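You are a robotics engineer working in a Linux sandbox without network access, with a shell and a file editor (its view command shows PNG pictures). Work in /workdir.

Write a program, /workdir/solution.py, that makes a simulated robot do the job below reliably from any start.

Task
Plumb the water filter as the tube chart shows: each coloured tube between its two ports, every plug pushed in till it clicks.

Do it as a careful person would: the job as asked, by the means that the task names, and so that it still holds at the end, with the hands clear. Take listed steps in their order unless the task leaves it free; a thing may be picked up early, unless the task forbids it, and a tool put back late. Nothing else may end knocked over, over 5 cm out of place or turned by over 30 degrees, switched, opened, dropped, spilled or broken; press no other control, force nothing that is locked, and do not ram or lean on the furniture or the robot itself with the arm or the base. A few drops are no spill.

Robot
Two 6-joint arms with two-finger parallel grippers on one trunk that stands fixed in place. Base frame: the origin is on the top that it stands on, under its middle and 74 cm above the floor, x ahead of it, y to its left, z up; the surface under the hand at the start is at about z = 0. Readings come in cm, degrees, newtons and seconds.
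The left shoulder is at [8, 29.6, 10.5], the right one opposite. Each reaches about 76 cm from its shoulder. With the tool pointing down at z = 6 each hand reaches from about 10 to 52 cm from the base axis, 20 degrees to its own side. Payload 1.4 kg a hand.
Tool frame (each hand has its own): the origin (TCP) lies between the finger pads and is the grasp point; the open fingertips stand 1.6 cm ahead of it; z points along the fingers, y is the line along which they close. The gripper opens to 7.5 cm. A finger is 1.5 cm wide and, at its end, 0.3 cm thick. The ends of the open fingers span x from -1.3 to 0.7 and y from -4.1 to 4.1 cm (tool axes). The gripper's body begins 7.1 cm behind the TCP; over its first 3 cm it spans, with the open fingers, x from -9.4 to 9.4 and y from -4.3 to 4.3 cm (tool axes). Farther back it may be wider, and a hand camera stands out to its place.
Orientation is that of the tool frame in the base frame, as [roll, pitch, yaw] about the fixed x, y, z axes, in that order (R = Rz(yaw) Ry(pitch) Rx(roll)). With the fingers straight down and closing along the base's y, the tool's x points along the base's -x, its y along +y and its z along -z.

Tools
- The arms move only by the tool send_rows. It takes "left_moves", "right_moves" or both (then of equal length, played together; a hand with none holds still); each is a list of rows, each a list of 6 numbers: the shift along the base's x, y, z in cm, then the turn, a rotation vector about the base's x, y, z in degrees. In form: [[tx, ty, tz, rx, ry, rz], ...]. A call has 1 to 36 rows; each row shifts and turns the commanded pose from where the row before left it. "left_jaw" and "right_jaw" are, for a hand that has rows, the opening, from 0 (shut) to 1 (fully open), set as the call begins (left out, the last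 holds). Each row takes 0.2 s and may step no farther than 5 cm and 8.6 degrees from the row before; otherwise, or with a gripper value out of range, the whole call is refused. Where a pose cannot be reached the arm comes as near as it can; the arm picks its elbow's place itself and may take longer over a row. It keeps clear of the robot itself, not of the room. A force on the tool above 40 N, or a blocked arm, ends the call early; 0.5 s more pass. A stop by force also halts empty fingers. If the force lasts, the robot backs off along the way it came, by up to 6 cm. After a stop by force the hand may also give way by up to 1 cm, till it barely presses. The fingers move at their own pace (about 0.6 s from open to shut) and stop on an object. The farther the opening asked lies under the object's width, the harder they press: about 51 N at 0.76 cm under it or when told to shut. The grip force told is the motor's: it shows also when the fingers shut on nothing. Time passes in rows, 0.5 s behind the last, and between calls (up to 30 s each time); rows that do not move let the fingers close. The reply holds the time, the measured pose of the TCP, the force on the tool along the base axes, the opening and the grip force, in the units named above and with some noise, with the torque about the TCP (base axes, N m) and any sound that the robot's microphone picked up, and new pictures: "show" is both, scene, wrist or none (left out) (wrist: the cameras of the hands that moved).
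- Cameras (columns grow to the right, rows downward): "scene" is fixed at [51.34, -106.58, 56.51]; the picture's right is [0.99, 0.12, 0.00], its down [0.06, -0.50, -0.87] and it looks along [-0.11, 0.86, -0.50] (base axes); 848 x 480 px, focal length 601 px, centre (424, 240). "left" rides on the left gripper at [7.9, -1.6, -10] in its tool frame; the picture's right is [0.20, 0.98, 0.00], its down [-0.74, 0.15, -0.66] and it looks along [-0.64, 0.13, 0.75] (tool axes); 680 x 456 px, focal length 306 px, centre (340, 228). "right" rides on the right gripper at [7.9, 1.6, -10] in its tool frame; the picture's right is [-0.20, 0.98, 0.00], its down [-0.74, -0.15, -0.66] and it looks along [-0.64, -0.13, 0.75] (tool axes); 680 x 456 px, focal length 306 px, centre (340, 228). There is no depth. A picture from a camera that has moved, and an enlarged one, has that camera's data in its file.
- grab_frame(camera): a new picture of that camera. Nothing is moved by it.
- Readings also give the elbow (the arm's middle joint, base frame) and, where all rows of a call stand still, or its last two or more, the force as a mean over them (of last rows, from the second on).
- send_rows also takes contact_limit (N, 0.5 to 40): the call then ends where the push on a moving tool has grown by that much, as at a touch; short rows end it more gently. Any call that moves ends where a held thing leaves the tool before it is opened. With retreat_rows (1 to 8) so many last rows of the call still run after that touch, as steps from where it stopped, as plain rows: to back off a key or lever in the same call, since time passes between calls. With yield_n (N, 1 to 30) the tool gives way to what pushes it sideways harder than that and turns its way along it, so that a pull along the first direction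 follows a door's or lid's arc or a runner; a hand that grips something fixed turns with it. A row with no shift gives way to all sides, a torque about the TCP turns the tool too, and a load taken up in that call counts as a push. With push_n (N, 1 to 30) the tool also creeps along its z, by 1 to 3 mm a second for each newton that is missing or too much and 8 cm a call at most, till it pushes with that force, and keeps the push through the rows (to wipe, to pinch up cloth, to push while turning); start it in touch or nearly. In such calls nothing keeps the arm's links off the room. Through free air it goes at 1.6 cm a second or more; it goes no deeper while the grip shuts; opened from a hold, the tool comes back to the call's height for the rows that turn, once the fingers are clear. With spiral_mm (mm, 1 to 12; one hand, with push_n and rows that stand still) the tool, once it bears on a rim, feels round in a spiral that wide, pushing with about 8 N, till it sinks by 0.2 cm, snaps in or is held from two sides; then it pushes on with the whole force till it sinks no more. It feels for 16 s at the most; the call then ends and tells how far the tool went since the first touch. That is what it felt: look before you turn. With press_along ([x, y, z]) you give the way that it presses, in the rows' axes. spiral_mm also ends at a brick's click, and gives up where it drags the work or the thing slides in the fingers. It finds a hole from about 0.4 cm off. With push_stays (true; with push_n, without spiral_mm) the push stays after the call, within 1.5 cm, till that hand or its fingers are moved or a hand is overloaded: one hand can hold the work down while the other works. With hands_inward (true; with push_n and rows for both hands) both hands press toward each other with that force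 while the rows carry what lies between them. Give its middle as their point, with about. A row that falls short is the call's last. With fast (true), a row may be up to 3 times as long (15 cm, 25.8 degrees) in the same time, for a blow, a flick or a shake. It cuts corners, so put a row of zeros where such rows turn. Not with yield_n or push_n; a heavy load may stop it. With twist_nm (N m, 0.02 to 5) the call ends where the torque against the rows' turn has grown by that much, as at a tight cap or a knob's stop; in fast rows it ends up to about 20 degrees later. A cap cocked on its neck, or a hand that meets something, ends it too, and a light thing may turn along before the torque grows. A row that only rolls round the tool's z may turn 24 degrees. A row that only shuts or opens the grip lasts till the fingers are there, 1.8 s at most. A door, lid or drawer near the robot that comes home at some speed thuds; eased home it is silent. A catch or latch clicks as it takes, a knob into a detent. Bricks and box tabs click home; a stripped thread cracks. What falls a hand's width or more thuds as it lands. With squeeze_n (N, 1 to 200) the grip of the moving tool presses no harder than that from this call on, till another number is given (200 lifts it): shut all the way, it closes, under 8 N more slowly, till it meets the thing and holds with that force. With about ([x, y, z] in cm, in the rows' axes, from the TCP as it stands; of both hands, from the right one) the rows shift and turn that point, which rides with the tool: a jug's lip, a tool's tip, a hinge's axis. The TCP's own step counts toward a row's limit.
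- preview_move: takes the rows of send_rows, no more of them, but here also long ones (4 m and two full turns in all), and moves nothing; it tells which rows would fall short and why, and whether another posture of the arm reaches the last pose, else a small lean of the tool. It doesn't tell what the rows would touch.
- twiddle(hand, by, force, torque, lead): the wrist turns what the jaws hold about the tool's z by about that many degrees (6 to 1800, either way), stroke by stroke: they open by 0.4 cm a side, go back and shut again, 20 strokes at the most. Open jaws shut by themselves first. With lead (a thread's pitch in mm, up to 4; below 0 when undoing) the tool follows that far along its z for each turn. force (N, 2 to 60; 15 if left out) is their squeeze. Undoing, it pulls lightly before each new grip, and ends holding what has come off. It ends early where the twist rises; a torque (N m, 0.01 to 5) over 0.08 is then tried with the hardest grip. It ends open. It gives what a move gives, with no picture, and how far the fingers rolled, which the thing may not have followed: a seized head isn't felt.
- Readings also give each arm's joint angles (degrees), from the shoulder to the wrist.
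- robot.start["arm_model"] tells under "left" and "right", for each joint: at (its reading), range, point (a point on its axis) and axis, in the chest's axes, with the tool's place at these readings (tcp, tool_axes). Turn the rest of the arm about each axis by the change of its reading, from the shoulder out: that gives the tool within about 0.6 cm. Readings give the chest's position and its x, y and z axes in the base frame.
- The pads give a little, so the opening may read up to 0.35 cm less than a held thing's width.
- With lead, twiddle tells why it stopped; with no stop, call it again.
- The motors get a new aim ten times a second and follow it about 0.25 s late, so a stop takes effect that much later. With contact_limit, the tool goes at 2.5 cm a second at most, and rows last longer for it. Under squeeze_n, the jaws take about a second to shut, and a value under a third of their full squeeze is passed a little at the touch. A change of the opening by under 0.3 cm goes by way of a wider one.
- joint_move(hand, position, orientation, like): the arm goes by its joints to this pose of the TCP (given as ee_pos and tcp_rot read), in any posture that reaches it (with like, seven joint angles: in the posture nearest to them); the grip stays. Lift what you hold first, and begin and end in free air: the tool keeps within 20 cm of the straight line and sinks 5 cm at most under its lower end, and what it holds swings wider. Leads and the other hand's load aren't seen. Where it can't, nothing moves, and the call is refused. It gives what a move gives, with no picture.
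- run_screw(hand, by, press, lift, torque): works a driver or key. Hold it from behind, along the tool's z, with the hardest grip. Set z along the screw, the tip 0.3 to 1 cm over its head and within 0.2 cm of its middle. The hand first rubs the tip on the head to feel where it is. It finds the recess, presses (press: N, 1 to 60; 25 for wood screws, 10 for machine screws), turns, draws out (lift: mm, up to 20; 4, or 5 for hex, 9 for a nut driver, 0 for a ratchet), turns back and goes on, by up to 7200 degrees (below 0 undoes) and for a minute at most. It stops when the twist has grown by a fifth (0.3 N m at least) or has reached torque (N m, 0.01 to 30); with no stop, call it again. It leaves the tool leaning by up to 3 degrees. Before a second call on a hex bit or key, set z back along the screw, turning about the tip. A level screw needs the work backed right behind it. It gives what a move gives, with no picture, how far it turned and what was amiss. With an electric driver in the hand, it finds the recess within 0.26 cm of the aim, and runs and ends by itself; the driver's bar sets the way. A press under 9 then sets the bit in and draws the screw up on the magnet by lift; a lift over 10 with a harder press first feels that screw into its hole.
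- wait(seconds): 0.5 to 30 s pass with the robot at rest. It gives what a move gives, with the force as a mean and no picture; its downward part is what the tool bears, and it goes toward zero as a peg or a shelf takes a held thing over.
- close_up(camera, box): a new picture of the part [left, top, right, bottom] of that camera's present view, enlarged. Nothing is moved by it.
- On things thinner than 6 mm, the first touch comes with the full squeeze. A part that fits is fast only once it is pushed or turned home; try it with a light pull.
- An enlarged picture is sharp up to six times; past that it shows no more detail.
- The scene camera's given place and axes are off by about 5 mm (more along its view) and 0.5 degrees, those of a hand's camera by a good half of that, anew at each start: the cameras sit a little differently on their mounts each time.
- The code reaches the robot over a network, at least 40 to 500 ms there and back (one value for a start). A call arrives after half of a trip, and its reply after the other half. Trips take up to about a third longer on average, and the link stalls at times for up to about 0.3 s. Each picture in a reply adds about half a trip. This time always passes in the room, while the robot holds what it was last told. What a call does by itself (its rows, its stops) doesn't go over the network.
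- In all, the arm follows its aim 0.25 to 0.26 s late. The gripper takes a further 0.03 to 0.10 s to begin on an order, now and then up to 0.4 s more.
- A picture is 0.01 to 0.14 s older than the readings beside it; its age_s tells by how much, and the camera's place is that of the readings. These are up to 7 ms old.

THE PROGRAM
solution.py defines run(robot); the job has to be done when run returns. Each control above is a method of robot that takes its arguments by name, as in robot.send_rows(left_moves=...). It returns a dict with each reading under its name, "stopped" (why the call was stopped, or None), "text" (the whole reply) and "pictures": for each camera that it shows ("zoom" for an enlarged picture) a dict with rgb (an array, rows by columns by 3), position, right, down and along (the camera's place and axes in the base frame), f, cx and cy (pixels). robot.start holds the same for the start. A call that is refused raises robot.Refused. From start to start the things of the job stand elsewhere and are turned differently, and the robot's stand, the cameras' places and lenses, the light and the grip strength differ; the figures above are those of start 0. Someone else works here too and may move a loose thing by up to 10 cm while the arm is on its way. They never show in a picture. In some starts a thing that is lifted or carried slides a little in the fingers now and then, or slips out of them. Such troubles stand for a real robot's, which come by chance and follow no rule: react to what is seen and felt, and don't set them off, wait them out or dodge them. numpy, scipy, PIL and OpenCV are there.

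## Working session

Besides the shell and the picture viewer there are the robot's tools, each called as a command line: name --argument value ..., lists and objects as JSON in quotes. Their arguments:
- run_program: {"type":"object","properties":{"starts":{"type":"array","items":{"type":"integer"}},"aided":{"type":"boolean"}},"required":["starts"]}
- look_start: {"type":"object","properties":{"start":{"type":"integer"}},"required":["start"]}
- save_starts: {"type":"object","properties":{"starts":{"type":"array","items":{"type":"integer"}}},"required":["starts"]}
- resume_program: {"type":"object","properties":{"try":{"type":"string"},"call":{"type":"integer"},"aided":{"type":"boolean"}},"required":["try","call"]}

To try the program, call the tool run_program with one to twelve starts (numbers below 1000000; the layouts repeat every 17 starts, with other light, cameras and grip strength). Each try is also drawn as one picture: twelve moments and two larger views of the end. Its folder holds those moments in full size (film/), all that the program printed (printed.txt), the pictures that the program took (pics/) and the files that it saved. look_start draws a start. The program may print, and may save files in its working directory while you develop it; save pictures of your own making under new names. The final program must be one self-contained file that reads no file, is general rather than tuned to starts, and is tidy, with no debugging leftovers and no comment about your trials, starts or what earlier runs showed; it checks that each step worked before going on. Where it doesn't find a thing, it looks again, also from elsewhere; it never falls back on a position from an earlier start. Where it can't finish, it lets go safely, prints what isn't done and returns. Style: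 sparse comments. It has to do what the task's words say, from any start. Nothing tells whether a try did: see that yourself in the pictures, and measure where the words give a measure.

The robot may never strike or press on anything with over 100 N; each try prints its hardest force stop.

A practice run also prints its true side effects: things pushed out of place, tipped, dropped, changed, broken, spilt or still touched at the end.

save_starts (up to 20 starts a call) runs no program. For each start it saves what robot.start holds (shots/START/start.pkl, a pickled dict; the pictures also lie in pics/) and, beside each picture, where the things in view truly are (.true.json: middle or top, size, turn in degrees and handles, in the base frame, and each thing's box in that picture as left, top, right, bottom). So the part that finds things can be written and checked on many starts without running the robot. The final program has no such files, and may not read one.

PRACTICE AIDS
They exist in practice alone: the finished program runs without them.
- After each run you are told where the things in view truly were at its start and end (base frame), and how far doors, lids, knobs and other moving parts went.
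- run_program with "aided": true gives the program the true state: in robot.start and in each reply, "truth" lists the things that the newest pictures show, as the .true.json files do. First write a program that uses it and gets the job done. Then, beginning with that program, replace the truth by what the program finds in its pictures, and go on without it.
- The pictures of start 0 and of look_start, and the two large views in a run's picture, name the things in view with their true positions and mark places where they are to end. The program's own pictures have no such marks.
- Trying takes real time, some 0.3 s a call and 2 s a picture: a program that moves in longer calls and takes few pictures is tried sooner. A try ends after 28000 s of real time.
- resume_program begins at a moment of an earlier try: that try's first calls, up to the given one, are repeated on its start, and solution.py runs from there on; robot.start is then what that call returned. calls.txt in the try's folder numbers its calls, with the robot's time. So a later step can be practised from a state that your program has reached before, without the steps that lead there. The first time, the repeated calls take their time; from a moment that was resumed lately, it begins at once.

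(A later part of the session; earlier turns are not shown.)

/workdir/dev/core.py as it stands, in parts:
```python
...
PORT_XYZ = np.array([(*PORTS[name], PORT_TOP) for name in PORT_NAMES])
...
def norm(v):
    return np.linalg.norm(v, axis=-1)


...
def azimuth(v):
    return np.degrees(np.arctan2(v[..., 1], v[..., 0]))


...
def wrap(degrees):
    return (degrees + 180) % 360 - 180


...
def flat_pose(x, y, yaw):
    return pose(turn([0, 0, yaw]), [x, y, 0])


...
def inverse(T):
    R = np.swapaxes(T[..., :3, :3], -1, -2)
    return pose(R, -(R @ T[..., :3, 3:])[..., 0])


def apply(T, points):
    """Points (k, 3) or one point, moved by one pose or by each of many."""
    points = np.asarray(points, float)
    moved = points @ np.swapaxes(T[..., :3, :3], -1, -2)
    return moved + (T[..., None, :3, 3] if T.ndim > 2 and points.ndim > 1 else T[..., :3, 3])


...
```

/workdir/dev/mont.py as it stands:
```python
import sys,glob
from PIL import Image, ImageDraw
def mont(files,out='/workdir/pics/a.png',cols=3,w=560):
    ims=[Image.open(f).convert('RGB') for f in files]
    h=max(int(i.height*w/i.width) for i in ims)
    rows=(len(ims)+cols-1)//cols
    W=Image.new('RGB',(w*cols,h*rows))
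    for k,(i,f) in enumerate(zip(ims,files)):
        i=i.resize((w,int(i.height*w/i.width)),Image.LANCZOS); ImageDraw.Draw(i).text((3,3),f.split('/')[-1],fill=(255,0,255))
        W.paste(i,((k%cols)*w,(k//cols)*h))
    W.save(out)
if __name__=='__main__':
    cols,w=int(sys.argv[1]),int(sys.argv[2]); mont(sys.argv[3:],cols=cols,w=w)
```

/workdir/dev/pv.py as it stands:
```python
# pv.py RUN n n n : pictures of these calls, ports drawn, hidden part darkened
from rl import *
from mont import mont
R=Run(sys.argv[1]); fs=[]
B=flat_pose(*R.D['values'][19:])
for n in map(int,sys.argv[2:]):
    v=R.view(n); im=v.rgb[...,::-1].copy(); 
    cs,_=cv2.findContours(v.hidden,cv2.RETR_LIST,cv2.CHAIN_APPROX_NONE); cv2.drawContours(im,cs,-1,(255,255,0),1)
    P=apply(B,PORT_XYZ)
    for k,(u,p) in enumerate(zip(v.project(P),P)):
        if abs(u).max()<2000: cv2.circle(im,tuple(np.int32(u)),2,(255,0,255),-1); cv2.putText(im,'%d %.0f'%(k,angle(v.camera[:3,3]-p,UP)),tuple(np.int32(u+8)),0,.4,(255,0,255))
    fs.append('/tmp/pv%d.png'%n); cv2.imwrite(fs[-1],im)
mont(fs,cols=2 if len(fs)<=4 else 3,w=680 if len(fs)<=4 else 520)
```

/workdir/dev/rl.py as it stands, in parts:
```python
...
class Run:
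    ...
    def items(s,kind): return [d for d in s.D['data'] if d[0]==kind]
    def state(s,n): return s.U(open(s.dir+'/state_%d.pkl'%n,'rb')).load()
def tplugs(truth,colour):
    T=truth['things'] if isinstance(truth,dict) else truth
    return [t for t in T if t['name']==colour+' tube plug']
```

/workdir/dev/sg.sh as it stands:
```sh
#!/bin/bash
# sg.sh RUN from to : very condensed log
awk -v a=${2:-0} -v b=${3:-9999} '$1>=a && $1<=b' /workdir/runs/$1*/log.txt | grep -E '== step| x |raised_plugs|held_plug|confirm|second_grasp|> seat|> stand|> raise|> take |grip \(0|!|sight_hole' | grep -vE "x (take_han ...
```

```bash
cd /workdir/dev; export OMP_NUM_THREADS=1 OPENBLAS_NUM_THREADS=1; for s in 34 35 36 38 40 41 42 43 48 50; do echo "== $s"; grep -E 'held_plug' ../runs/027_start$s/log.txt | sed -E 's/np.float64//g; s/ +/ /g' | awk '{print}' | sed -E 's/^ ?([0-9]+) [0-9]+ < held_plug = \(\((\[[^]]*\]) (\[[^]]*\])\) ([0-9.]+)\) from (\[[^]]*\]) th ([-0-9.]+) -> ([-0-9.]+).*/\1:\4(\6>\7)/' | tr '\n' ' '; echo; done
```

```text
== 34
42:1.36(-40.9>-40.9) 64:1.37(-40.3>-40.0) 126:1.08(-40.3>-41.5) 143:1.14(-40.9>-40.3) 173:1.14(-45.3>-47.4) 193:1.12(-45.4>-45.1) 251:1.16(-40.8>-40.8) 272:1.32(-40.5>-43.2) 347:1.37(-41.2>-41.2) 373:1.52(-30.1>-29.5) 411:1.25(-40.4>-41.6) 438:1.52(-19.7>-19.4) 489:1.42(-40.8>-41.4) 603:0.99(-40.0>-37.6) 
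== 35
42:1.41(-40.6>-40.0) 64:1.10(-44.9>-43.1) 81:1.06(-45.0>-42.6) 143:1.52(-41.0>-41.0) 167:1.53(-40.0>-37.6) 214:1.47(-40.1>-40.1) 246:1.53(-40.1>-35.9) 282:1.42(-40.7>-41.3) 332:1.28(-44.8>-45.4) 364:1.29(-45.4>-45.4) 403:1.44(-40.8>-42.0) 447:1.12(-45.1>-42.7) 465:0.73(-45.0>-57.0) 561:1.39(-40.9>-40.9) 618:1.29(-40.3>-43.0) 653:1.21(-43.0>-43.3) 686:1.26(-43.3>-43.3) 
== 36
41:1.59(-40.7>-41.3) 67:1.33(-45.3>-44.4) 117:1.53(-40.7>-41.3) 141:1.62(-40.0>-40.0) 177:1.45(-40.9>-41.5) 200:1.55(-39.8>-34.4) 238:1.48(-40.8>-41.1) 277:1.30(-44.9>-42.2) 312:1.31(-40.6>-40.9) 343:1.28(-45.2>-43.7) 387:1.47(-40.9>-41.8) 408:1.47(-45.2>-43.7) 
== 38
42:1.54(-40.7>-41.3) 73:1.32(-40.0>-39.1) 131:1.45(-40.4>-41.0) 167:1.50(-39.9>-37.2) 201:1.53(-40.8>-41.7) 223:1.60(-40.0>-40.3) 260:1.43(-40.8>-41.4) 298:1.55(-20.2>-24.4) 363:1.34(-40.6>-41.8) 397:1.54(-40.1>-38.6) 434:1.52(-40.8>-40.8) 457:1.42(-40.2>-38.7) 
== 40
56:1.22(-40.8>-41.1) 173:1.42(-40.9>-41.8) 201:1.31(-45.1>-43.3) 231:1.36(-43.3>-43.0) 295:1.38(-41.1>-42.3) 346:0.77(-40.0>-40.3) 367:0.73(-40.4>-39.2) 385:0.74(-40.1>-39.5) 409:0.81(-40.0>-40.6) 458:1.43(-40.7>-40.7) 484:1.53(-44.8>-44.8) 520:1.36(-41.0>-41.6) 547:1.38(-41.6>-41.6) 583:1.48(-40.0>-41.2) 634:1.34(-40.8>-41.7) 656:1.08(-45.1>-43.6) 
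== 41
59:1.21(-40.9>-41.5) 127:0.96(-45.2>-42.2) 167:1.51(-40.7>-41.6) 195:1.45(-45.2>-44.0) 231:1.35(-40.9>-40.9) 252:1.33(-45.4>-45.1) 304:1.43(-40.9>-40.9) 325:1.39(-40.2>-40.5) 365:1.34(-40.8>-41.4) 410:1.45(-40.0>-39.4) 493:1.33(-40.6>-38.5) 530:1.42(-39.9>-44.4) 
== 42
40:1.58(-40.4>-40.7) 62:1.35(-45.6>-46.8) 109:1.56(-40.8>-41.7) 130:1.67(-40.3>-40.9) 164:1.55(-40.8>-40.8) 186:1.55(-40.2>-41.1) 235:1.42(-40.7>-40.7) 273:1.21(-44.9>-42.8) 320:1.34(-40.8>-40.8) 346:1.25(-45.2>-44.9) 386:1.50(-40.4>-39.5) 407:1.33(-40.0>-38.8) 
== 43
42:1.44(-40.9>-41.8) 68:1.37(-39.8>-41.3) 117:1.21(-40.9>-41.5) 241:1.26(-40.7>-40.1) 274:1.28(-40.2>-38.1) 311:1.40(-41.1>-41.7) 332:1.38(-45.2>-46.1) 382:1.43(-40.9>-41.8) 404:1.43(-40.0>-40.9) 430:1.40(-40.7>-40.4) 464:1.38(-39.9>-42.6) 491:1.33(-42.6>-43.5) 
== 48
55:1.14(-40.5>-21.3) 75:1.55(-40.8>-42.3) 97:1.12(-45.3>-43.2) 115:1.32(-34.9>-35.5) 169:1.41(-40.6>-41.8) 194:1.70(-39.9>-39.9) 232:1.57(-40.7>-41.9) 253:1.50(-40.0>-37.3) 304:1.43(-41.0>-41.6) 370:1.35(-44.9>-42.2) 408:1.28(-40.3>-40.6) 441:1.23(-45.2>-43.7) 488:1.48(-40.9>-40.9) 514:1.21(-40.2>-39.6) 
== 50
42:1.57(-40.4>-41.6) 67:1.46(-39.9>-41.1) 116:1.46(-40.9>-41.5) 136:1.64(-40.1>-40.4) 170:1.50(-40.8>-42.6) 187:1.49(-41.0>-41.6) 370:1.44(-40.7>-41.6) 408:1.25(-45.6>-46.2) 440:1.19(-46.2>-46.5) 470:1.28(-46.5>-46.5) 516:1.23(-45.1>-44.5) 564:1.15(-40.7>-41.3) 581:1.16(-40.6>-41.2) 607:1.18(-41.2>-41.2) 642:1.29(-45.1>-49.9) 700:1.58(-40.8>-42.0) 720:1.45(-39.6>-39.0) 
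```

```bash
cd /workdir; for s in 34 35 36 38 40 41 42 43 48 50; do echo "== $s"; cat runs/027_start$s/printed.txt | tr '\n' ';' | cut -c1-900; echo; done
```

```text
== 34
black tube: its plug sits badly in the fingers;black tube: its plug sits badly in the fingers;yellow tube: its port is not where it was;red tube: its plug is not where it was;red tube: it hangs out of reach;red tube: its plug is not where it was;red tube: a pose is out of reach;yellow tube: a plug has come out;yellow tube: the hand was stopped;yellow tube: the fingers missed its plug;yellow tube: the hand was stopped;yellow tube: the fingers missed its plug;yellow tube: the hand was stopped;aborted;time 1706 calls 709 cpu 460 real 3633 mem 220;

== 35
red tube: its plug sits badly in the fingers;black tube: its plug sits badly in the fingers;black tube: its plug sits badly in the fingers;black tube: the fingers missed its plug;black tube: it hangs out of reach;black tube: no free way;black tube: the fingers missed its plug;blue tube: its port is not where it was;black tube: it hangs out of reach;black tube: no free way;black tube: its plug is not where it was;black tube: no free way;aborted;time 2026 calls 747 cpu 423 real 3735 mem 221;

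== 36
blue tube: the fingers missed its plug;All tubes are plugged in.;time 941 calls 421 cpu 252 real 2130 mem 212;

== 38
orange tube: the hand was stopped;black tube: the hand was stopped;All tubes are plugged in.;time 998 calls 470 cpu 243 real 2203 mem 212;

== 40
black tube: the fingers missed its plug;black tube: it hangs out of reach;black tube: the fingers missed its plug;black tube: it hangs out of reach;black tube: its plug is not where it was;black tube: the fingers missed its plug;green tube: its port is not where it was;green tube: its port is not where it was;green tube: its plug sits badly in the fingers;green tube: its plug sits badly in the fingers;green tube: its plug sits badly in the fingers;red tube: its plug sits badly in the fingers;aborted;time 1576 calls 661 cpu 318 real 3009 mem 212;

== 41
black tube: the fingers missed its plug;black tube: its second plug is out of reach;black tube: it hangs out of reach;red tube: no free way;red tube: no free way;All tubes are plugged in.;time 1302 calls 547 cpu 340 real 2607 mem 213;

== 42
All tubes are plugged in.;time 955 calls 431 cpu 232 real 2137 mem 212;

== 43
black tube: its plug is not where it was;black tube: its second plug is out of reach;black tube: its plug is not where it was;black tube: the fingers missed its plug;black tube: its plug is not where it was;black tube: it hangs out of reach;black tube: its plug is not where it was;black tube: the hand was stopped;black tube: its plug is not where it was;black tube: its second plug is out of reach;black tube: it hangs out of reach;black tube: it hangs out of reach;Not done: the black tube is not plugged into DRAIN;time 1422 calls 575 cpu 415 real 2885 mem 212;

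== 48
red tube: its plug sits badly in the fingers;red tube: its plug sits badly in the fingers;orange tube: its plug is not where it was;green tube: no free way;green tube: the fingers missed its plug;black tube: its plug is not where it was;All tubes are plugged in.;time 1342 calls 538 cpu 326 real 2815 mem 225;

== 50
yellow tube: its plug is too far askew in the fingers;yellow tube: its plug is not where it was;yellow tube: the fingers closed behind its plug;yellow tube: the fingers closed behind its plug;yellow tube: the fingers missed its plug;yellow tube: the fingers closed behind its plug;yellow tube: the fingers closed behind its plug;orange tube: a plug has come out;green tube: its plug did not go in;black tube: its plug sits badly in the fingers;orange tube: a pose is out of reach;orange tube: the hand was stopped;orange tube: a pose is out of reach;aborted;time 1904 calls 804 cpu 395 real 3702 mem 212;
```

```bash
cd /workdir/dev; export OMP_NUM_THREADS=1 OPENBLAS_NUM_THREADS=1; W=230 ./sg.sh 027_start40 0 420
```

```text
16 == step black []
18 > take (black ([69.85 -24.64 0.75] [-0.47 0.88 0. ] 0.70) 135.00 -30.00 0.00 
20 confirm ([69.88 -24.18 0.9 ] [-0.46 0.89 0.01] [0.48]) from ([69.85 -24.64 0.75] [-0.47 0.88 0. ]) 
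25 < grip (0.00) = 1.30 
31 == step black []
33 > take (black ([36.35 -29.63 0.75] [-0.3 0.96 0. ] 0.67) -95.00 0.00 0.00 
35 confirm ([36.34 -29.07 0.75] [-0.29 0.96 0. ] [0.79]) from ([36.35 -29.63 0.75] [-0.3 0.96 0. ]) 
38 < grip (0.00) = 1.33 
44 == step black []
46 > take (black ([31.86 -30.69 0.75] [0.51 0.86 0. ] 0.71) -41.00 0.00 0.00 
48 confirm ([31.95 -30.84 0.75] [0.5 0.86 0. ] [0.53]) from ([31.86 -30.69 0.75] [0.51 0.86 0. ]) 
52 < grip (0.00) = 1.33 
54 > seat (black 4 160.00 (3.50 3.90))
55 < sight_hole (black 4) = [44.16 -25.34 6.1 ] off [0.05 0.2 0. ] 
56 < held_plug = (([-0.28 -0.05 1.22] [-0.66 0. 0.75]) 1.22) from [-0.34 -0. 1.42] th -40.8 -> -41.1 
61 ! ['heard: snap'] F [-1.5, 0.7, 20.9] at [42.38, -25.03, 7.75]
65 == step black [(4)]
69 < raised_plugs = (([46.68 -21.32 5.09] [0.12 -0.99 0.09] 0.46)) 
71 < raised_plugs = (([43.03 -17.51 8.9 ] [0.01 -0.11 -0.99] 0.52) ([41.73 -16.68 7.23] [0.05 -0.19 -0.98] 0.41)) 
71 second_grasp (-0.01 -35.00 10.00 290.00)
73 confirm ([43.17 -17.46 8.9 ] [0.01 -0.11 -0.99] [0.4]) from ([43.03 -17.51 8.9 ] [0.01 -0.11 -0.99]) 
78 < grip (0.00) = 0.00 
80 == step black [(4)]
84 < raised_plugs = (([37.43 -18.04 8.37] [0.07 -0.08 -0.99] 0.42) ([44.76 -17.5 8.47] [-0.01 -0.11 -0.99] 0.37)) 
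86 < raised_plugs = (([43.04 -21.84 6.21] [-0.58 0.76 -0.3 ] 0.52) ([41.44 -18. 9.37] [0.05 -0.1 -0.99] 0.48)) 
86 second_grasp (-9.21 -40.00 260.00 290.00)
86 > raise_plug
91 == step black [(4)]
95 < raised_plugs = (([43.87 -22.16 6.24] [-0.21 -0.98 -0.03] 0.46) ([43.49 -23.75 3.26] [-0.12 -0.15 -0.98] 0.41)) 
97 < raised_plugs = (([43.44 -23.73 3.42] [-0.12 -0.15 -0.98] 0.40) ([37.44 -19.6 6.61] [0.14 -0.13 -0.98] 0.36)) 
97 second_grasp (-9.21 -40.00 340.00 290.00)
97 > raise_plug
100 confirm ([44.14 -23.67 3.33] [-0.12 -0.15 -0.98] [0.31]) from ([43.44 -23.73 3.42] [-0.12 -0.15 -0.98]) 
104 < grip (0.15) = 0.19 
106 == step black [(4)]
110 < raised_plugs = (([42.64 -20.66 7.7 ] [0.03 -0.1 -0.99] 0.38) ([45.6 -22.07 3.17] [-0.7 -0.68 -0.2 ] 0.35)) 
112 < raised_plugs = (([44.66 -23.31 2.84] [-0.69 -0.65 0.33] 0.48) ([46.06 -22.04 2.03] [-0.53 -0.72 -0.45] 0.43)) 
112 second_grasp (-9.21 -40.00 50.00 290.00)
112 > raise_plug
117 == step black [(4)]
121 < raised_plugs = (([46.54 -18.23 6.44] [-0.78 0.52 -0.35] 0.45) ([44.62 -23.14 3.39] [-0.6 -0.79 0.11] 0.44)) 
124 < raised_plugs = (([43.47 -16.63 8.39] [0.02 -0.19 -0.98] 0.39) ([52.2 -24.68 4.92] [-0.19 -0.03 -0.98] 0.35)) 
126 < raised_plugs = (([49.56 -23.95 9.35] [-0.11 -0.02 -0.99] 0.39) ([38.25 -18.63 4.08] [0.13 -0.15 -0.98] 0.36)) 
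126 second_grasp (0.72 -35.00 300.00 290.00)
128 confirm ([49.71 -23.77 9.33] [-0.11 -0.02 -0.99] [0.05]) from ([49.56 -23.95 9.35] [-0.11 -0.02 -0.99]) 
129 == step black [(4)]
133 < raised_plugs = (([43.13 -23.05 4.92] [0.07 -0.08 -0.99] 0.37)) 
135 < raised_plugs = (([43.27 -18.39 7.88] [0.01 -0.11 -0.99] 0.44) ([46.31 -21.17 3.13] [-0.53 -0.3 -0.8 ] 0.42)) 
135 second_grasp (-0.49 -40.00 140.00 290.00)
137 confirm ([43.51 -18.71 7.92] [0.01 -0.11 -0.99] [0.22]) from ([43.27 -18.39 7.88] [0.01 -0.11 -0.99]) 
142 < grip (0.00) = 0.00 
148 == step blue []
150 > take (blue ([21.91 -0.71 0.75] [1. -0.07 0. ] 1.01) 75.00 0.00 0.00 
152 confirm ([21.84 -0.62 0.75] [1. -0.08 0. ] [1.01]) | [20.0, -0.7, 0.8]t84 [20.2, 4.7, 0.8]t91
155 < grip (0.00) = 1.35 
162 == step blue []
164 > take (blue ([37.08 -34.35 0.75] [0.62 0.79 0. ] 1.01) -41.00 0.00 0.00 
166 confirm ([37.06 -34.47 0.75] [0.62 0.78 0. ] [0.77]) | [35.4, -33.7, 0.8]t90 [31.1, -30.4, 0.8]t90
169 < grip (0.00) = 1.30 
171 > seat (blue 5 290.00 (3.50 3.90))
172 < sight_hole (blue 5) = [46.99 -28.05 6.1 ] off [-0.03 -0.1 0. ] 
173 < held_plug = (([-0.4 -0.07 1.5 ] [-0.67 0.01 0.75]) 1.42) from [-0.28 -0. 1.48] th -40.9 -> -41.8 [43.6, -31.2, 12.4]t1 [47.5, -32.4, 11.4]t10 
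185 ! ['heard: snap'] F [-1.6, 0.2, 20.0] at [45.05, -28.05, 8.59]
189 == step blue [(5)]
193 < raised_plugs = (([50.92 -29.46 5.95] [-0.19 0.06 -0.98] 0.65)) [45.0, -27.6, 6.9]t1 [48.9, -28.9, 5.9]t9 
193 second_grasp (1.25 -45.00 280.00 290.00)
195 confirm ([50.88 -29.35 5.96] [-0.19 0.06 -0.98] [0.74]) | [45.0, -27.6, 6.9]t1 [48.9, -28.9, 5.9]t9
198 < grip (0.00) = 1.32 
199 > seat (blue 6 290.00 (1.50 3.00))
200 < sight_hole (blue 6) = [53.91 -27.81 6.1 ] off [0.04 0.12 0. ] 
201 < held_plug = (([-0.32 -0.09 1.31] [-0.69 -0.02 0.73]) 1.31) from [-0.38 0. 1.25] th -45.1 -> -43.3 [45.0, -27.6, 6.9]t1 [50.7, -29.8, 10.0]t2 
230 < sight_hole (blue 6) = [53.88 -27.77 6.1 ] off [0.01 0.17 0. ] 
231 < held_plug = (([-0.26 -0.05 1.24] [-0.68 0.01 0.73]) 1.36) from [-0.32 -0.09 1.31] th -43.3 -> -43.0 [45.0, -27.6, 6.9]t1 [51.0, -29.8, 10.0]t0 
243 ! ['heard: snap'] F [-1.2, -1.6, 22.0] at [51.91, -27.54, 8.14]
247 == step green []
249 > take (green ([11.23 -7.07 0.75] [-0.77 -0.64 0. ] 0.93) 95.00 0.00 0.00 
251 confirm ([11.55 -6.9 0.75] [-0.77 -0.64 0. ] [0.92]) | [6.4, -4.7, 0.8]t90 [9.0, -7.2, 0.8]t90
255 < grip (0.00) = 1.34 
261 == step green []
263 > take (green ([31.88 -46.38 0.75] [-0.31 -0.95 0. ] 0.94) -41.00 0.00 0.00 
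265 confirm ([31.91 -46.32 0.75] [-0.3 -0.95 0. ] [0.56]) | [30.0, -46.4, 0.8]t90 [35.6, -48.0, 0.8]t90
268 < grip (0.00) = 1.30 
271 > seat (green 8 180.00 (3.50 3.90))
272 x sight_hole its port is not where it was
272 x seat its port is not where it was
282 == step green []
284 > take (green ([31.99 -29.18 0.75] [0.63 0.77 0. ] 0.97) -41.00 0.00 0.00 
286 confirm ([31.96 -29.19 0.75] [0.63 0.78 0. ] [0.67]) | [30.2, -28.6, 0.8]t90 [26.5, -25.8, 0.8]t90
291 < grip (0.00) = 1.30 
293 > seat (green 8 180.00 (3.50 3.90))
294 < sight_hole (green 8) = [57.13 -14.02 6.1 ] off [0.04 0.03 0. ] 
295 < held_plug = (([-0.36 -0.05 1.3 ] [-0.67 0.01 0.74]) 1.38) from [-0.34 0. 1.45] th -41.1 -> -42.3 [52.2, -11.4, 12.3]t2 [50.3, -15.3, 10.1]t11 
301 ! ['heard: snap'] F [-0.4, 0.1, 22.3] at [55.03, -13.99, 7.17]
305 == step green [(8)]
309 < raised_plugs = (([54.53 -17. 8.31] [0.05 0.1 -0.99] 0.63)) [55.0, -13.8, 6.9]t0 [52.4, -16.5, 8.3]t8 
309 second_grasp (1.76 -40.00 300.00 170.00)
311 confirm ([54.58 -16.81 8.32] [0.05 0.1 -0.99] [0.63]) | [55.0, -13.8, 6.9]t0 [52.4, -16.5, 8.3]t8
316 < grip (0.00) = 1.34 
317 > seat (green 3 170.00 (1.50 3.00))
322 x sight_hole its port is not where it was
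322 x seat its port is not where it was
322 > stand (green)
330 == step green [(8)]
334 < raised_plugs = (([54.23 -17.04 8.25] [0.07 0.08 -0.99] 0.69)) [55.0, -13.8, 6.9]t1 [52.1, -16.7, 8.2]t6 
334 second_grasp (2.08 -40.00 280.00 170.00)
336 confirm ([54.23 -17.04 8.25] [0.07 0.08 -0.99] [0.66]) | [55.0, -13.8, 6.9]t1 [52.1, -16.7, 8.2]t6
341 < grip (0.00) = 1.31 
342 > seat (green 3 170.00 (1.50 3.00))
345 < sight_hole (green 3) = [39.65 -21.24 6.1 ] off [-0.05 -0.1 0. ] 
346 < held_plug = (([-0.62 -0.1 1.61] [-0.65 0.01 0.76]) 0.77) from [-0.57 0. 1.65] th -40.0 -> -40.3 [55.0, -13.8, 6.9]t1 [35.0, -19.5, 10.4]t0 
346 x seat its plug sits badly in the fingers
346 > stand (green)
355 == step green [(8)]
359 < raised_plugs = (([54.45 -17.16 8.21] [0.07 0.08 -0.99] 0.66)) [55.0, -13.8, 6.9]t1 [52.4, -16.8, 8.2]t6 
359 second_grasp (2.06 -40.00 280.00 170.00)
361 confirm ([54.45 -17.12 8.21] [0.07 0.08 -0.99] [0.65]) | [55.0, -13.8, 6.9]t1 [52.4, -16.8, 8.2]t6
364 < grip (0.00) = 1.32 
365 > seat (green 3 170.00 (1.50 3.00))
366 < sight_hole (green 3) = [39.66 -21.23 6.1 ] off [-0.04 -0.09 0. ] 
367 < held_plug = (([-0.23 -0.08 1.04] [-0.63 -0.01 0.77]) 0.73) from [-0.4 0. 1.41] th -40.4 -> -39.2 [55.0, -13.8, 6.9]t1 [36.4, -18.4, 10.3]t1 
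367 x seat its plug sits badly in the fingers
367 > stand (green)
372 == step green [(8)]
376 < raised_plugs = (([54.51 -17.22 8.2 ] [0.06 0.09 -0.99] 0.71)) [55.0, -13.8, 6.9]t1 [52.4, -16.8, 8.2]t6 
376 second_grasp (1.84 -40.00 290.00 170.00)
378 confirm ([54.54 -17.15 8.2 ] [0.06 0.09 -0.99] [0.71]) | [55.0, -13.8, 6.9]t1 [52.4, -16.8, 8.2]t6
382 < grip (0.00) = 1.30 
383 > seat (green 3 170.00 (1.50 3.00))
384 < sight_hole (green 3) = [39.68 -21.25 6.1 ] off [-0.02 -0.1 0. ] 
385 < held_plug = (([-0.3 -0.09 1.13] [-0.64 -0.01 0.77]) 0.74) from [-0.41 -0. 1.43] th -40.1 -> -39.5 [55.0, -13.8, 6.9]t1 [36.4, -18.3, 10.3]t1 
385 x seat its plug sits badly in the fingers
385 > stand (green)
393 == step green [(8)]
397 < raised_plugs = (([54.1 -17.19 8.24] [0.08 0.08 -0.99] 0.73)) [55.0, -13.8, 6.9]t1 [52.0, -16.9, 8.2]t5 
397 second_grasp (1.94 -40.00 280.00 170.00)
399 confirm ([54.11 -17.16 8.24] [0.08 0.08 -0.99] [0.64]) | [55.0, -13.8, 6.9]t1 [52.0, -16.9, 8.2]t5
404 < grip (0.00) = 1.33 
405 > seat (green 3 170.00 (1.50 3.00))
408 < sight_hole (green 3) = [39.66 -21.26 6.1 ] off [-0.04 -0.11 0. ] 
409 < held_plug = (([-0.8 -0.17 1.83] [-0.65 0. 0.76]) 0.81) from [-0.44 0. 1.48] th -40.0 -> -40.6 [55.0, -13.8, 6.9]t2 [35.1, -19.4, 10.7]t1 
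414 ! ['heard: snap'] F [0.8, -0.3, 19.1] at [37.82, -21.22, 7.8]
418 == step yellow []
420 > take (yellow ([51.39 -43.99 0.75] [-0.61 0.79 0. ] 0.91) 115.00 0.00 0.00 
```

```bash
cd /workdir/dev; export OMP_NUM_THREADS=1 OPENBLAS_NUM_THREADS=1; python3 pv.py 027_start40 67 69 71 73 346 367; cp ../pics/a.png ../pics/b1.png; grep -E '^ *(6[5-9]|7[0-3]) ' ../runs/027_start40/log.txt | cut -c1-200; ls ../runs/027_start40
```

```text
  65  175  == step black [np.int64(4)] cpu 94 real 681
  65  175  > find_raised (black [[ 47.94 -23.57   8.5 ]] 7)
  66  178   < travel ([ 39.14  26.04  88.22  71.16 135.72 -74.05]) = None err [-0.19  0.01  0.05  0.08 -0.23 -0.3 ] 
  67  178   < follow_filter  = True [ 43.33 -13.23  47.23] 
  68  187   < travel ([ -5.78  35.19  55.25  81.18  74.55 -36.87]) = None err [ 0.43 -0.28 -0.71 -0.08  0.27  0.42] [1.4s]
  69  187   < follow_filter  = True [ 43.33 -13.23  47.23] 
  69  187   < raised_plugs  = (([ 46.68 -21.32   5.09] [ 0.12 -0.99  0.09] 0.46))  [5.1s]
  70  200   < travel ([ -9.58  33.7   68.1   79.55  74.67 108.07]) = None err [-0.36 -1.74  3.39 -3.   -0.72  0.4 ] 
  71  200   < follow_filter  = True [ 43.33 -13.23  47.23] 
  71  200   < raised_plugs  = (([ 43.03 -17.51   8.9 ] [ 0.01 -0.11 -0.99] 0.52) ([ 41.73 -16.68   7.23] [ 0.05 -0.19 -0.98] 0.41))  [6.7s]
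  71  200  < find_raised  = (([ 43.03 -17.51   8.9 ] [ 0.01 -0.11 -0.99] 0.52) ([ 41.73 -16.68   7.23] [ 0.05 -0.19 -0.98] 0.41))  [14.7s]
  71  200  second_grasp (-0.01 -35.00 10.00 290.00)
  71  200  > take_hanging (black ([ 43.03 -17.51   8.9 ] [ 0.01 -0.11 -0.99] 0.52) -35.00 10.00)
  72  210   < travel ([-13.88  21.31  82.73  84.85  59.7   77.01] 3.00) = None err [ 0.38  0.34  0.4  -0.7   0.87  0.49] 
  73  210   confirm ([ 43.17 -17.46   8.9 ] [ 0.01 -0.11 -0.99] [0.4]) from ([ 43.03 -17.51   8.9 ] [ 0.01 -0.11 -0.99]) 
calls.txt
data.pkl
film
film.png
log.txt
pics
printed.txt
solution.py
state_106.pkl
state_117.pkl
state_129.pkl
state_148.pkl
state_16.pkl
state_162.pkl
state_189.pkl
state_247.pkl
state_261.pkl
state_282.pkl
state_305.pkl
state_31.pkl
state_330.pkl
state_355.pkl
state_372.pkl
state_393.pkl
state_418.pkl
state_433.pkl
state_44.pkl
state_446.pkl
state_468.pkl
state_493.pkl
state_509.pkl
state_569.pkl
state_592.pkl
state_608.pkl
state_623.pkl
state_643.pkl
state_65.pkl
state_80.pkl
state_91.pkl
```

View /workdir/pics/b1.png

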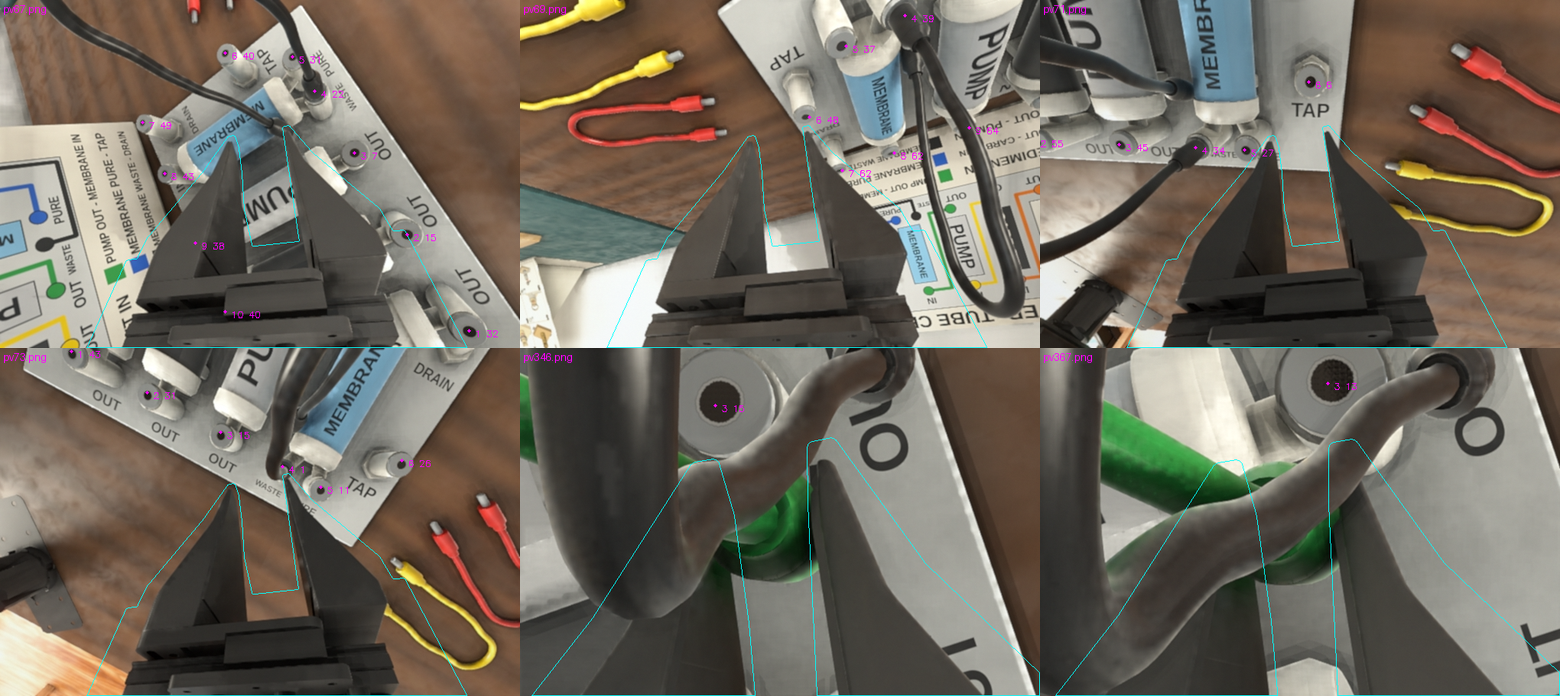

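```bash
cd /workdir/dev; export OMP_NUM_THREADS=1 OPENBLAS_NUM_THREADS=1; python3 - <<'E'
from rl import *
R=Run('027_start40')
for n in (69,193):
    T=R.vs[n][5]; T=T['things'] if isinstance(T,dict) else T
    for t in T: print(n,{k:v for k,v in t.items() if k not in('box',)})
    break
E
sed -n 1,40p ../parts/p1_geometry.py
```

```text
69 {'name': 'red tube', 'centre': [63.7, -44.1, 0.4], 'corners': [[58.6, -39.0, 0.8], [64.8, -49.8, 0.3], [67.3, -49.0, 0.3], [63.4, -36.9, 0.8]], 'top_z': 0.8}
69 {'name': 'red tube plug', 'centre': [57.8, -36.9, 0.8], 'size': [1.5, 1.4, 4.6], 'yaw': 27.0, 'tilt': 90, 'foot_top_z': [0.0, 1.5]}
69 {'name': 'red tube plug', 'centre': [62.5, -34.9, 0.8], 'size': [1.5, 1.4, 4.6], 'yaw': -161.0, 'tilt': 90, 'foot_top_z': [0.0, 1.5]}
69 {'name': 'orange tube', 'centre': [19.0, 16.0, 0.4], 'corners': [[14.8, 20.1, 0.3], [13.2, 15.9, 0.3], [25.1, 10.8, 0.8], [27.0, 15.7, 0.8]], 'top_z': 0.8}
69 {'name': 'orange tube plug', 'centre': [27.2, 10.1, 0.8], 'size': [1.5, 1.4, 4.6], 'yaw': -122.0, 'tilt': 90, 'foot_top_z': [0.0, 1.5]}
69 {'name': 'orange tube plug', 'centre': [29.0, 14.9, 0.8], 'size': [1.5, 1.4, 4.6], 'yaw': 80.0, 'tilt': 90, 'foot_top_z': [0.0, 1.5]}
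69 {'name': 'yellow tube', 'centre': [57.5, -49.3, 0.4], 'corners': [[50.8, -45.0, 0.8], [59.8, -55.3, 0.3], [62.7, -53.0, 0.3], [55.0, -41.8, 0.8]], 'top_z': 0.8}
69 {'name': 'yellow tube plug', 'centre': [49.5, -43.2, 0.8], 'size': [1.5, 1.4, 4.6], 'yaw': 42.0, 'tilt': 90, 'foot_top_z': [0.0, 1.5]}
69 {'name': 'yellow tube plug', 'centre': [53.6, -40.0, 0.8], 'size': [1.5, 1.4, 4.6], 'yaw': -147.0, 'tilt': 90, 'foot_top_z': [0.0, 1.5]}
69 {'name': 'green tube', 'centre': [9.6, 2.0, 0.6], 'corners': [[10.0, 8.7, 0.6], [5.3, -4.8, 0.7], [9.9, -6.0, 0.7], [13.2, 7.8, 1.1]], 'top_z': 1.1}
69 {'name': 'green tube plug', 'centre': [4.9, -7.0, 0.7], 'size': [1.5, 1.4, 4.6], 'yaw': 168.0, 'tilt': 90, 'foot_top_z': [-0.1, 1.6]}
69 {'name': 'green tube plug', 'centre': [9.4, -8.1, 0.7], 'size': [1.5, 1.4, 4.6], 'yaw': 165.0, 'tilt': 90, 'foot_top_z': [-0.1, 1.6]}
69 {'name': 'blue tube', 'centre': [13.3, 2.4, 0.8], 'corners': [[10.5, 4.5, 0.5], [10.4, 0.5, 1.2], [17.8, -0.5, 1.0], [18.0, 4.8, 0.7]], 'top_z': 1.3}
69 {'name': 'blue tube plug', 'centre': [20.0, -0.7, 0.8], 'size': [1.5, 1.4, 4.6], 'yaw': 60.0, 'tilt': 84, 'foot_top_z': [-0.3, 1.9]}
69 {'name': 'blue tube plug', 'centre': [20.2, 4.7, 0.8], 'size': [1.5, 1.4, 4.6], 'yaw': 90.0, 'tilt': 91, 'foot_top_z': [-0.2, 1.7]}
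69 {'name': 'black tube', 'centre': [45.3, -23.0, 15.5], 'corners': [[42.2, -25.1, 9.9], [42.5, -25.3, 14.4], [48.5, -21.3, 20.1], [48.5, -21.3, 19.4]], 'top_z': 22.3}
"""Plumbs the water filter as its tube chart shows.

The right arm calibrates itself on the filter's ports. For each tube it then picks one plug
at a slant (turning the tube on the table first if need be), pushes it into its port, and
takes the other plug, which hangs beside it, to the second port. Units: cm, degrees, newtons.
"""
import copy

import cv2
import numpy as np
from scipy import ndimage
from scipy.optimize import least_squares
from scipy.sparse.csgraph import dijkstra
from scipy.spatial import ConvexHull
from scipy.spatial.transform import Rotation

UP = np.array([0., 0., 1.])

# The arms
SHOULDER = {'left': np.array([6., 30., 10.5]), 'right': np.array([6., -30., 10.5])}
UPPER, FORE, FORE_ANGLE = 26.4, np.hypot(24.5, 6.0), np.degrees(np.arctan2(6.0, 24.5))
WRIST, TOOL_X, TOOL_Z = 7.4, 4.4, 16.63
Q_LOW = np.array([-140., -70, 24, -88, 2, -118])
Q_HIGH = np.array([140., 118, 175, 88, 178, 118])
STIFFNESS = np.array([80., 80, 80, 10, 10, 10])  # N m per radian
JAW = 7.5
PARKED = np.array([-5., -22, 88, 85, 90, 0])

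# The filter, in its own frame: origin under its middle, x away from the labels' reader
PORT_TOP = 6.1
PORTS = {
    'FEED': (-5.02, 17.73), 'SEDIMENT OUT': (-8.5, 11.16), 'CARBON OUT': (-8.5, 4.16),
    'PUMP OUT': (-8.5, -2.84), 'WASTE': (-8.5, -8.93), 'PURE': (-8.5, -12.73),
    'TAP': (-3.5, -17.43), 'DRAIN': (8.5, -17.43), 'MEMBRANE IN': (8.5, -10.83),
    'PUMP IN': (8.5, -2.84), 'CARBON IN': (8.5, 4.16), 'SEDIMENT IN': (8.5, 11.16)}
PORT_NAMES = list(PORTS)
PORT_XYZ = np.array([(*PORTS[name], PORT_TOP) for name in PORT_NAMES])
BOARD_HALF = np.array([12.5, 20.5, 0.5])
CARTRIDGES = np.array([11.16, 4.16, -2.84, -10.83])
CARTRIDGE_HEIGHT, CARTRIDGE_RADIUS, CARTRIDGE_HALF, PORT_RADIUS = 3.3, 2.5, 6.5, 1.05
```

```bash
cd /workdir/dev; export OMP_NUM_THREADS=1 OPENBLAS_NUM_THREADS=1; cat > k1.py <<'E'
# second plug: predicted vs true resting place (board frame)
from rl import *
import re
for name in sys.argv[1:]:
    R=Run(name); seen=set()
    for f in sorted(glob.glob(R.dir+'/state_*.pkl'),key=lambda f:int(re.findall(r'(\d+)\.pkl',f)[0])):
        n=int(re.findall(r'(\d+)\.pkl',f)[0]); S=R.state(n)
        for t in S['tubes']:
            if len(t['seated'])==1 and t['colour'] not in seen:
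                seen.add(t['colour']); B=flat_pose(*S['cal']['values'][19:]); p=PORT_XYZ[t['seated'][0]]
                rp=[d for d in R.items('raised_plugs') if d[1]>n and d[3]==t['colour']]
                if not rp: continue
                d=rp[0]; tp=tplugs(d[6],t['colour']) if d[6] is not None else []
                s=''
                if len(tp)==2:
                    c=np.array([k['centre'] for k in tp]); k=np.argmin(abs(c[:,2]-6.9)+np.array([k['tilt'] for k in tp])/5)
                    v=(c[1-k]-c[k])@B[:3,:3]; s='true d %.1f az %4.0f  xy %s z %.1f t%d'%(norm(v[:2]),wrap(azimuth(v)-t['away']),(p+v)[:2],c[1-k][2],tp[1-k]['tilt'])
                elif d[5]:
                    v=apply(inverse(B),d[5][0][0])-p; s='seen d %.1f az %4.0f  xy %s z %.1f'%(norm(v[:2]),wrap(azimuth(v)-t['away']),(p+v)[:2],v[2]+6.1)
                print(name[-2:],'%-6s'%t['colour'],'L%.1f'%t['length'],'p%-2d'%t['seated'][0],'aw %4.0f'%wrap(t['away']),'pred',' '.join(str(np.round(k,1)) for k in apply(inverse(B),t['rests'])),'|',s)
E
python3 k1.py 027_start{34,35,36,38,40,41,42,43,48,50} | sed -E 's/ +/ /g; s/\[ /[/g'
```

```text
34 blue L16.0 p5 aw -90 pred [-8.5 -17. 5. ] | true d 4.1 az 5 xy [-8.13 -16.82] z 5.9 t9
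34 black L16.3 p4 aw -20 pred [-4.5 -10.4 8.5] | true d 4.2 az 0 xy [-4.58 -10.34] z 8.2 t5
34 green L16.1 p8 aw 170 pred [4.3 -10.1 8.5] [4.3 -7.8 5. ] | true d 4.2 az -1 xy [4.38 -10.06] z 8.1 t5
34 yellow L15.9 p9 aw -180 pred [4.2 -2.8 8.5] | true d 4.0 az -3 xy [4.54 -2.64] z 8.3 t8
34 orange L15.4 p10 aw -180 pred [4.2 4.2 8.5] | true d 3.8 az 5 xy [4.69 3.8 ] z 8.3 t9
34 red L14.3 p11 aw -170 pred [4.3 10.4 8.5] [4.3 8.2 5. ] | true d 3.8 az 3 xy [4.77 10.31] z 8.2 t9
35 red L14.6 p11 aw -180 pred [4.2 11.2 8.5] | true d 3.8 az -6 xy [4.69 11.57] z 8.3 t9
35 orange L15.2 p1 aw 0 pred [-4.2 11.2 8.5] | true d 4.4 az -2 xy [-4.13 11.04] z 8.2 t1
35 yellow L16.2 p2 aw 0 pred [-4.2 4.2 8.5] | true d 4.1 az 5 xy [-4.4 4.5] z 8.2 t5
35 green L15.8 p8 aw 150 pred [4.8 -7.8 5. ] | true d 4.8 az -13 xy [5.02 -7.55] z 4.6 t10
35 black L16.5 p7 aw 140 pred [5.2 -14.7 5. ] | true d 4.0 az -6 xy [5.69 -14.55] z 5.2 t11
35 blue L9.7 p6 aw 130 pred [-6.3 -14.1 5. ] | true d 4.1 az -0 xy [-6.11 -14.29] z 5.9 t10
36 red L14.4 p11 aw -180 pred [4.2 11.2 8.5] | true d 4.3 az -2 xy [4.19 11.34] z 8.2 t5
36 orange L15.4 p1 aw 0 pred [-4.2 11.2 8.5] | true d 3.8 az 3 xy [-4.71 11.36] z 8.3 t8
36 yellow L16.2 p2 aw 0 pred [-4.2 4.2 8.5] | true d 4.2 az 6 xy [-4.32 4.58] z 8.1 t5
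36 green L15.6 p8 aw 140 pred [5.2 -7.8 5. ] | true d 4.3 az -9 xy [5.63 -7.57] z 4.6 t11
36 black L16.4 p7 aw 140 pred [5.2 -14.7 5. ] | seen d 4.3 az -4 xy [5.37 -14.41] z 4.7
36 blue L9.7 p5 aw -50 pred [-5.7 -16. 5. ] | true d 4.1 az 1 xy [-5.84 -15.8 ] z 5.9 t9
38 red L14.6 p11 aw -180 pred [4.2 11.2 8.5] | true d 4.2 az -5 xy [4.31 11.5 ] z 8.2 t6
38 orange L15.3 p1 aw 0 pred [-4.2 11.2 8.5] | true d 4.1 az 4 xy [-4.39 11.42] z 8.2 t5
38 yellow L16.2 p2 aw 0 pred [-4.2 4.2 8.5] | true d 4.1 az 5 xy [-4.39 4.52] z 8.2 t6
38 green L16.0 p3 aw -40 pred [-5.2 -5.8 5. ] | true d 5.1 az 0 xy [-4.61 -6.07] z 4.5 t8
38 black L16.2 p4 aw -30 pred [-4.8 -11.1 8.5] | seen d 4.2 az 10 xy [-4.55 -10.41] z 8.4
38 blue L9.3 p5 aw -60 pred [-6.4 -16.5 5. ] | true d 4.1 az 4 xy [-6.21 -16.11] z 5.8 t10
40 black L16.5 p4 aw -20 pred [-4.5 -10.4 8.5] | seen d 4.9 az 31 xy [-3.66 -7.95] z 5.1
40 blue L10.4 p5 aw -70 pred [-7. -16.8 5. ] | true d 4.1 az 4 xy [-6.82 -16.48] z 5.9 t9
40 green L16.0 p8 aw -180 pred [4.2 -10.8 8.5] | true d 3.7 az -1 xy [4.75 -10.75] z 8.3 t8
40 yellow L16.1 p9 aw -170 pred [4.3 -3.6 8.5] [4.3 -5.8 5. ] | true d 4.1 az 2 xy [4.5 -3.66] z 8.1 t5
40 orange L15.6 p10 aw -170 pred [4.3 3.4 8.5] [4.3 1.2 5. ] | true d 4.2 az 1 xy [4.36 3.34] z 8.1 t6
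40 red L14.4 p0 aw 30 pred [-1.3 19.9 5. ] | true d 4.1 az -1 xy [-1.4 19.7] z 5.1 t10
41 black L16.1 p4 aw -20 pred [-4.5 -10.4 8.5] | seen d 1.5 az -53 xy [-8.05 -10.4 ] z 9.6
41 blue L10.0 p5 aw -80 pred [-7.8 -17. 5. ] | true d 4.1 az 3 xy [-7.56 -16.69] z 5.9 t9
41 green L15.9 p3 aw -10 pred [-4.3 -3.6 8.5] [-4.3 -5.8 5. ] | true d 4.2 az 2 xy [-4.37 -3.41] z 8.1 t5
41 yellow L15.9 p9 aw -180 pred [4.2 -2.8 8.5] | true d 4.1 az 4 xy [4.41 -3.13] z 8.2 t6
41 orange L15.6 p10 aw -180 pred [4.2 4.2 8.5] | true d 4.2 az 5 xy [4.33 3.81] z 8.2 t6
41 red L14.4 p11 aw -170 pred [4.3 10.4 8.5] [4.3 8.2 5. ] | true d 4.9 az 26 xy [4.52 8.3 ] z 5.1 t11
42 red L14.3 p11 aw -180 pred [4.2 11.2 8.5] | true d 3.9 az -1 xy [4.6 11.2] z 8.3 t9
42 orange L15.4 p1 aw 0 pred [-4.2 11.2 8.5] | true d 4.1 az 2 xy [-4.4 11.33] z 8.2 t5
42 yellow L16.0 p2 aw 0 pred [-4.2 4.2 8.5] | true d 4.0 az -1 xy [-4.5 4.12] z 8.2 t5
42 green L16.1 p8 aw 140 pred [5.2 -7.8 5. ] | true d 4.3 az -8 xy [5.65 -7.68] z 4.7 t10
42 black L16.3 p7 aw 140 pred [5.2 -14.7 5. ] | true d 4.2 az -5 xy [5.55 -14.48] z 5.2 t11
42 blue L10.1 p5 aw -60 pred [-6.3 -16.5 5. ] | true d 4.1 az 7 xy [-6.05 -15.99] z 5.8 t10
43 blue L10.0 p6 aw 160 pred [-7.5 -16. 5. ] | true d 4.1 az 4 xy [-7.47 -16.29] z 5.8 t10
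43 black L16.5 p4 aw -20 pred [-4.5 -10.4 8.5] | 
43 green L16.2 p8 aw -180 pred [4.2 -10.8 8.5] | true d 4.2 az -5 xy [4.27 -10.46] z 8.2 t5
43 yellow L16.1 p9 aw -180 pred [4.2 -2.8 8.5] | true d 4.0 az -1 xy [4.54 -2.77] z 8.2 t7
43 orange L12.1 p10 aw -180 pred [4.2 4.2 8.5] | true d 4.1 az -5 xy [4.41 4.52] z 8.2 t6
43 red L15.3 p11 aw -170 pred [4.3 10.4 8.5] [4.3 8.2 5. ] | true d 4.2 az -3 xy [4.37 10.67] z 8.2 t9
48 red L14.5 p11 aw -180 pred [4.2 11.2 8.5] | true d 4.1 az -7 xy [4.43 11.65] z 8.1 t6
48 orange L15.2 p1 aw 10 pred [-4.3 11.9 8.5] [-4.3 14.2 5. ] | true d 3.9 az 3 xy [-4.67 12.05] z 8.2 t8
48 yellow L16.0 p2 aw 0 pred [-4.2 4.2 8.5] | true d 4.1 az 3 xy [-4.4 4.38] z 8.2 t6
48 green L16.0 p8 aw 150 pred [4.8 -7.8 5. ] | true d 4.5 az -15 xy [5.26 -7.64] z 4.7 t10
48 black L16.5 p7 aw 140 pred [5.2 -14.7 5. ] | seen d 7.7 az -28 xy [5.58 -10.33] z 8.6
48 blue L10.1 p6 aw 120 pred [-5.7 -13.8 5. ] | true d 4.1 az -3 xy [-5.38 -13.8 ] z 5.9 t9
50 red L14.5 p11 aw -180 pred [4.2 11.2 8.5] | true d 4.1 az 4 xy [4.36 10.9 ] z 8.2 t7
50 orange L15.3 p1 aw 0 pred [-4.2 11.2 8.5] | true d 4.1 az -13 xy [-4.46 10.23] z 8.1 t5
50 yellow L16.0 p2 aw -20 pred [-4.5 1.2 5. ] | true d 5.0 az -16 xy [-4.43 1.22] z 4.8 t9
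50 green L15.7 p8 aw 140 pred [5.2 -7.8 5. ] | true d 4.4 az -8 xy [5.56 -7.58] z 4.6 t11
50 black L16.3 p4 aw -60 pred [-6.4 -13.8 5. ] | true d 3.9 az -4 xy [-6.78 -12.48] z 6.6 t10
50 blue L9.6 p5 aw -70 pred [-7. -16.8 5. ] | true d 4.1 az 1 xy [-7.01 -16.56] z 5.9 t9
```

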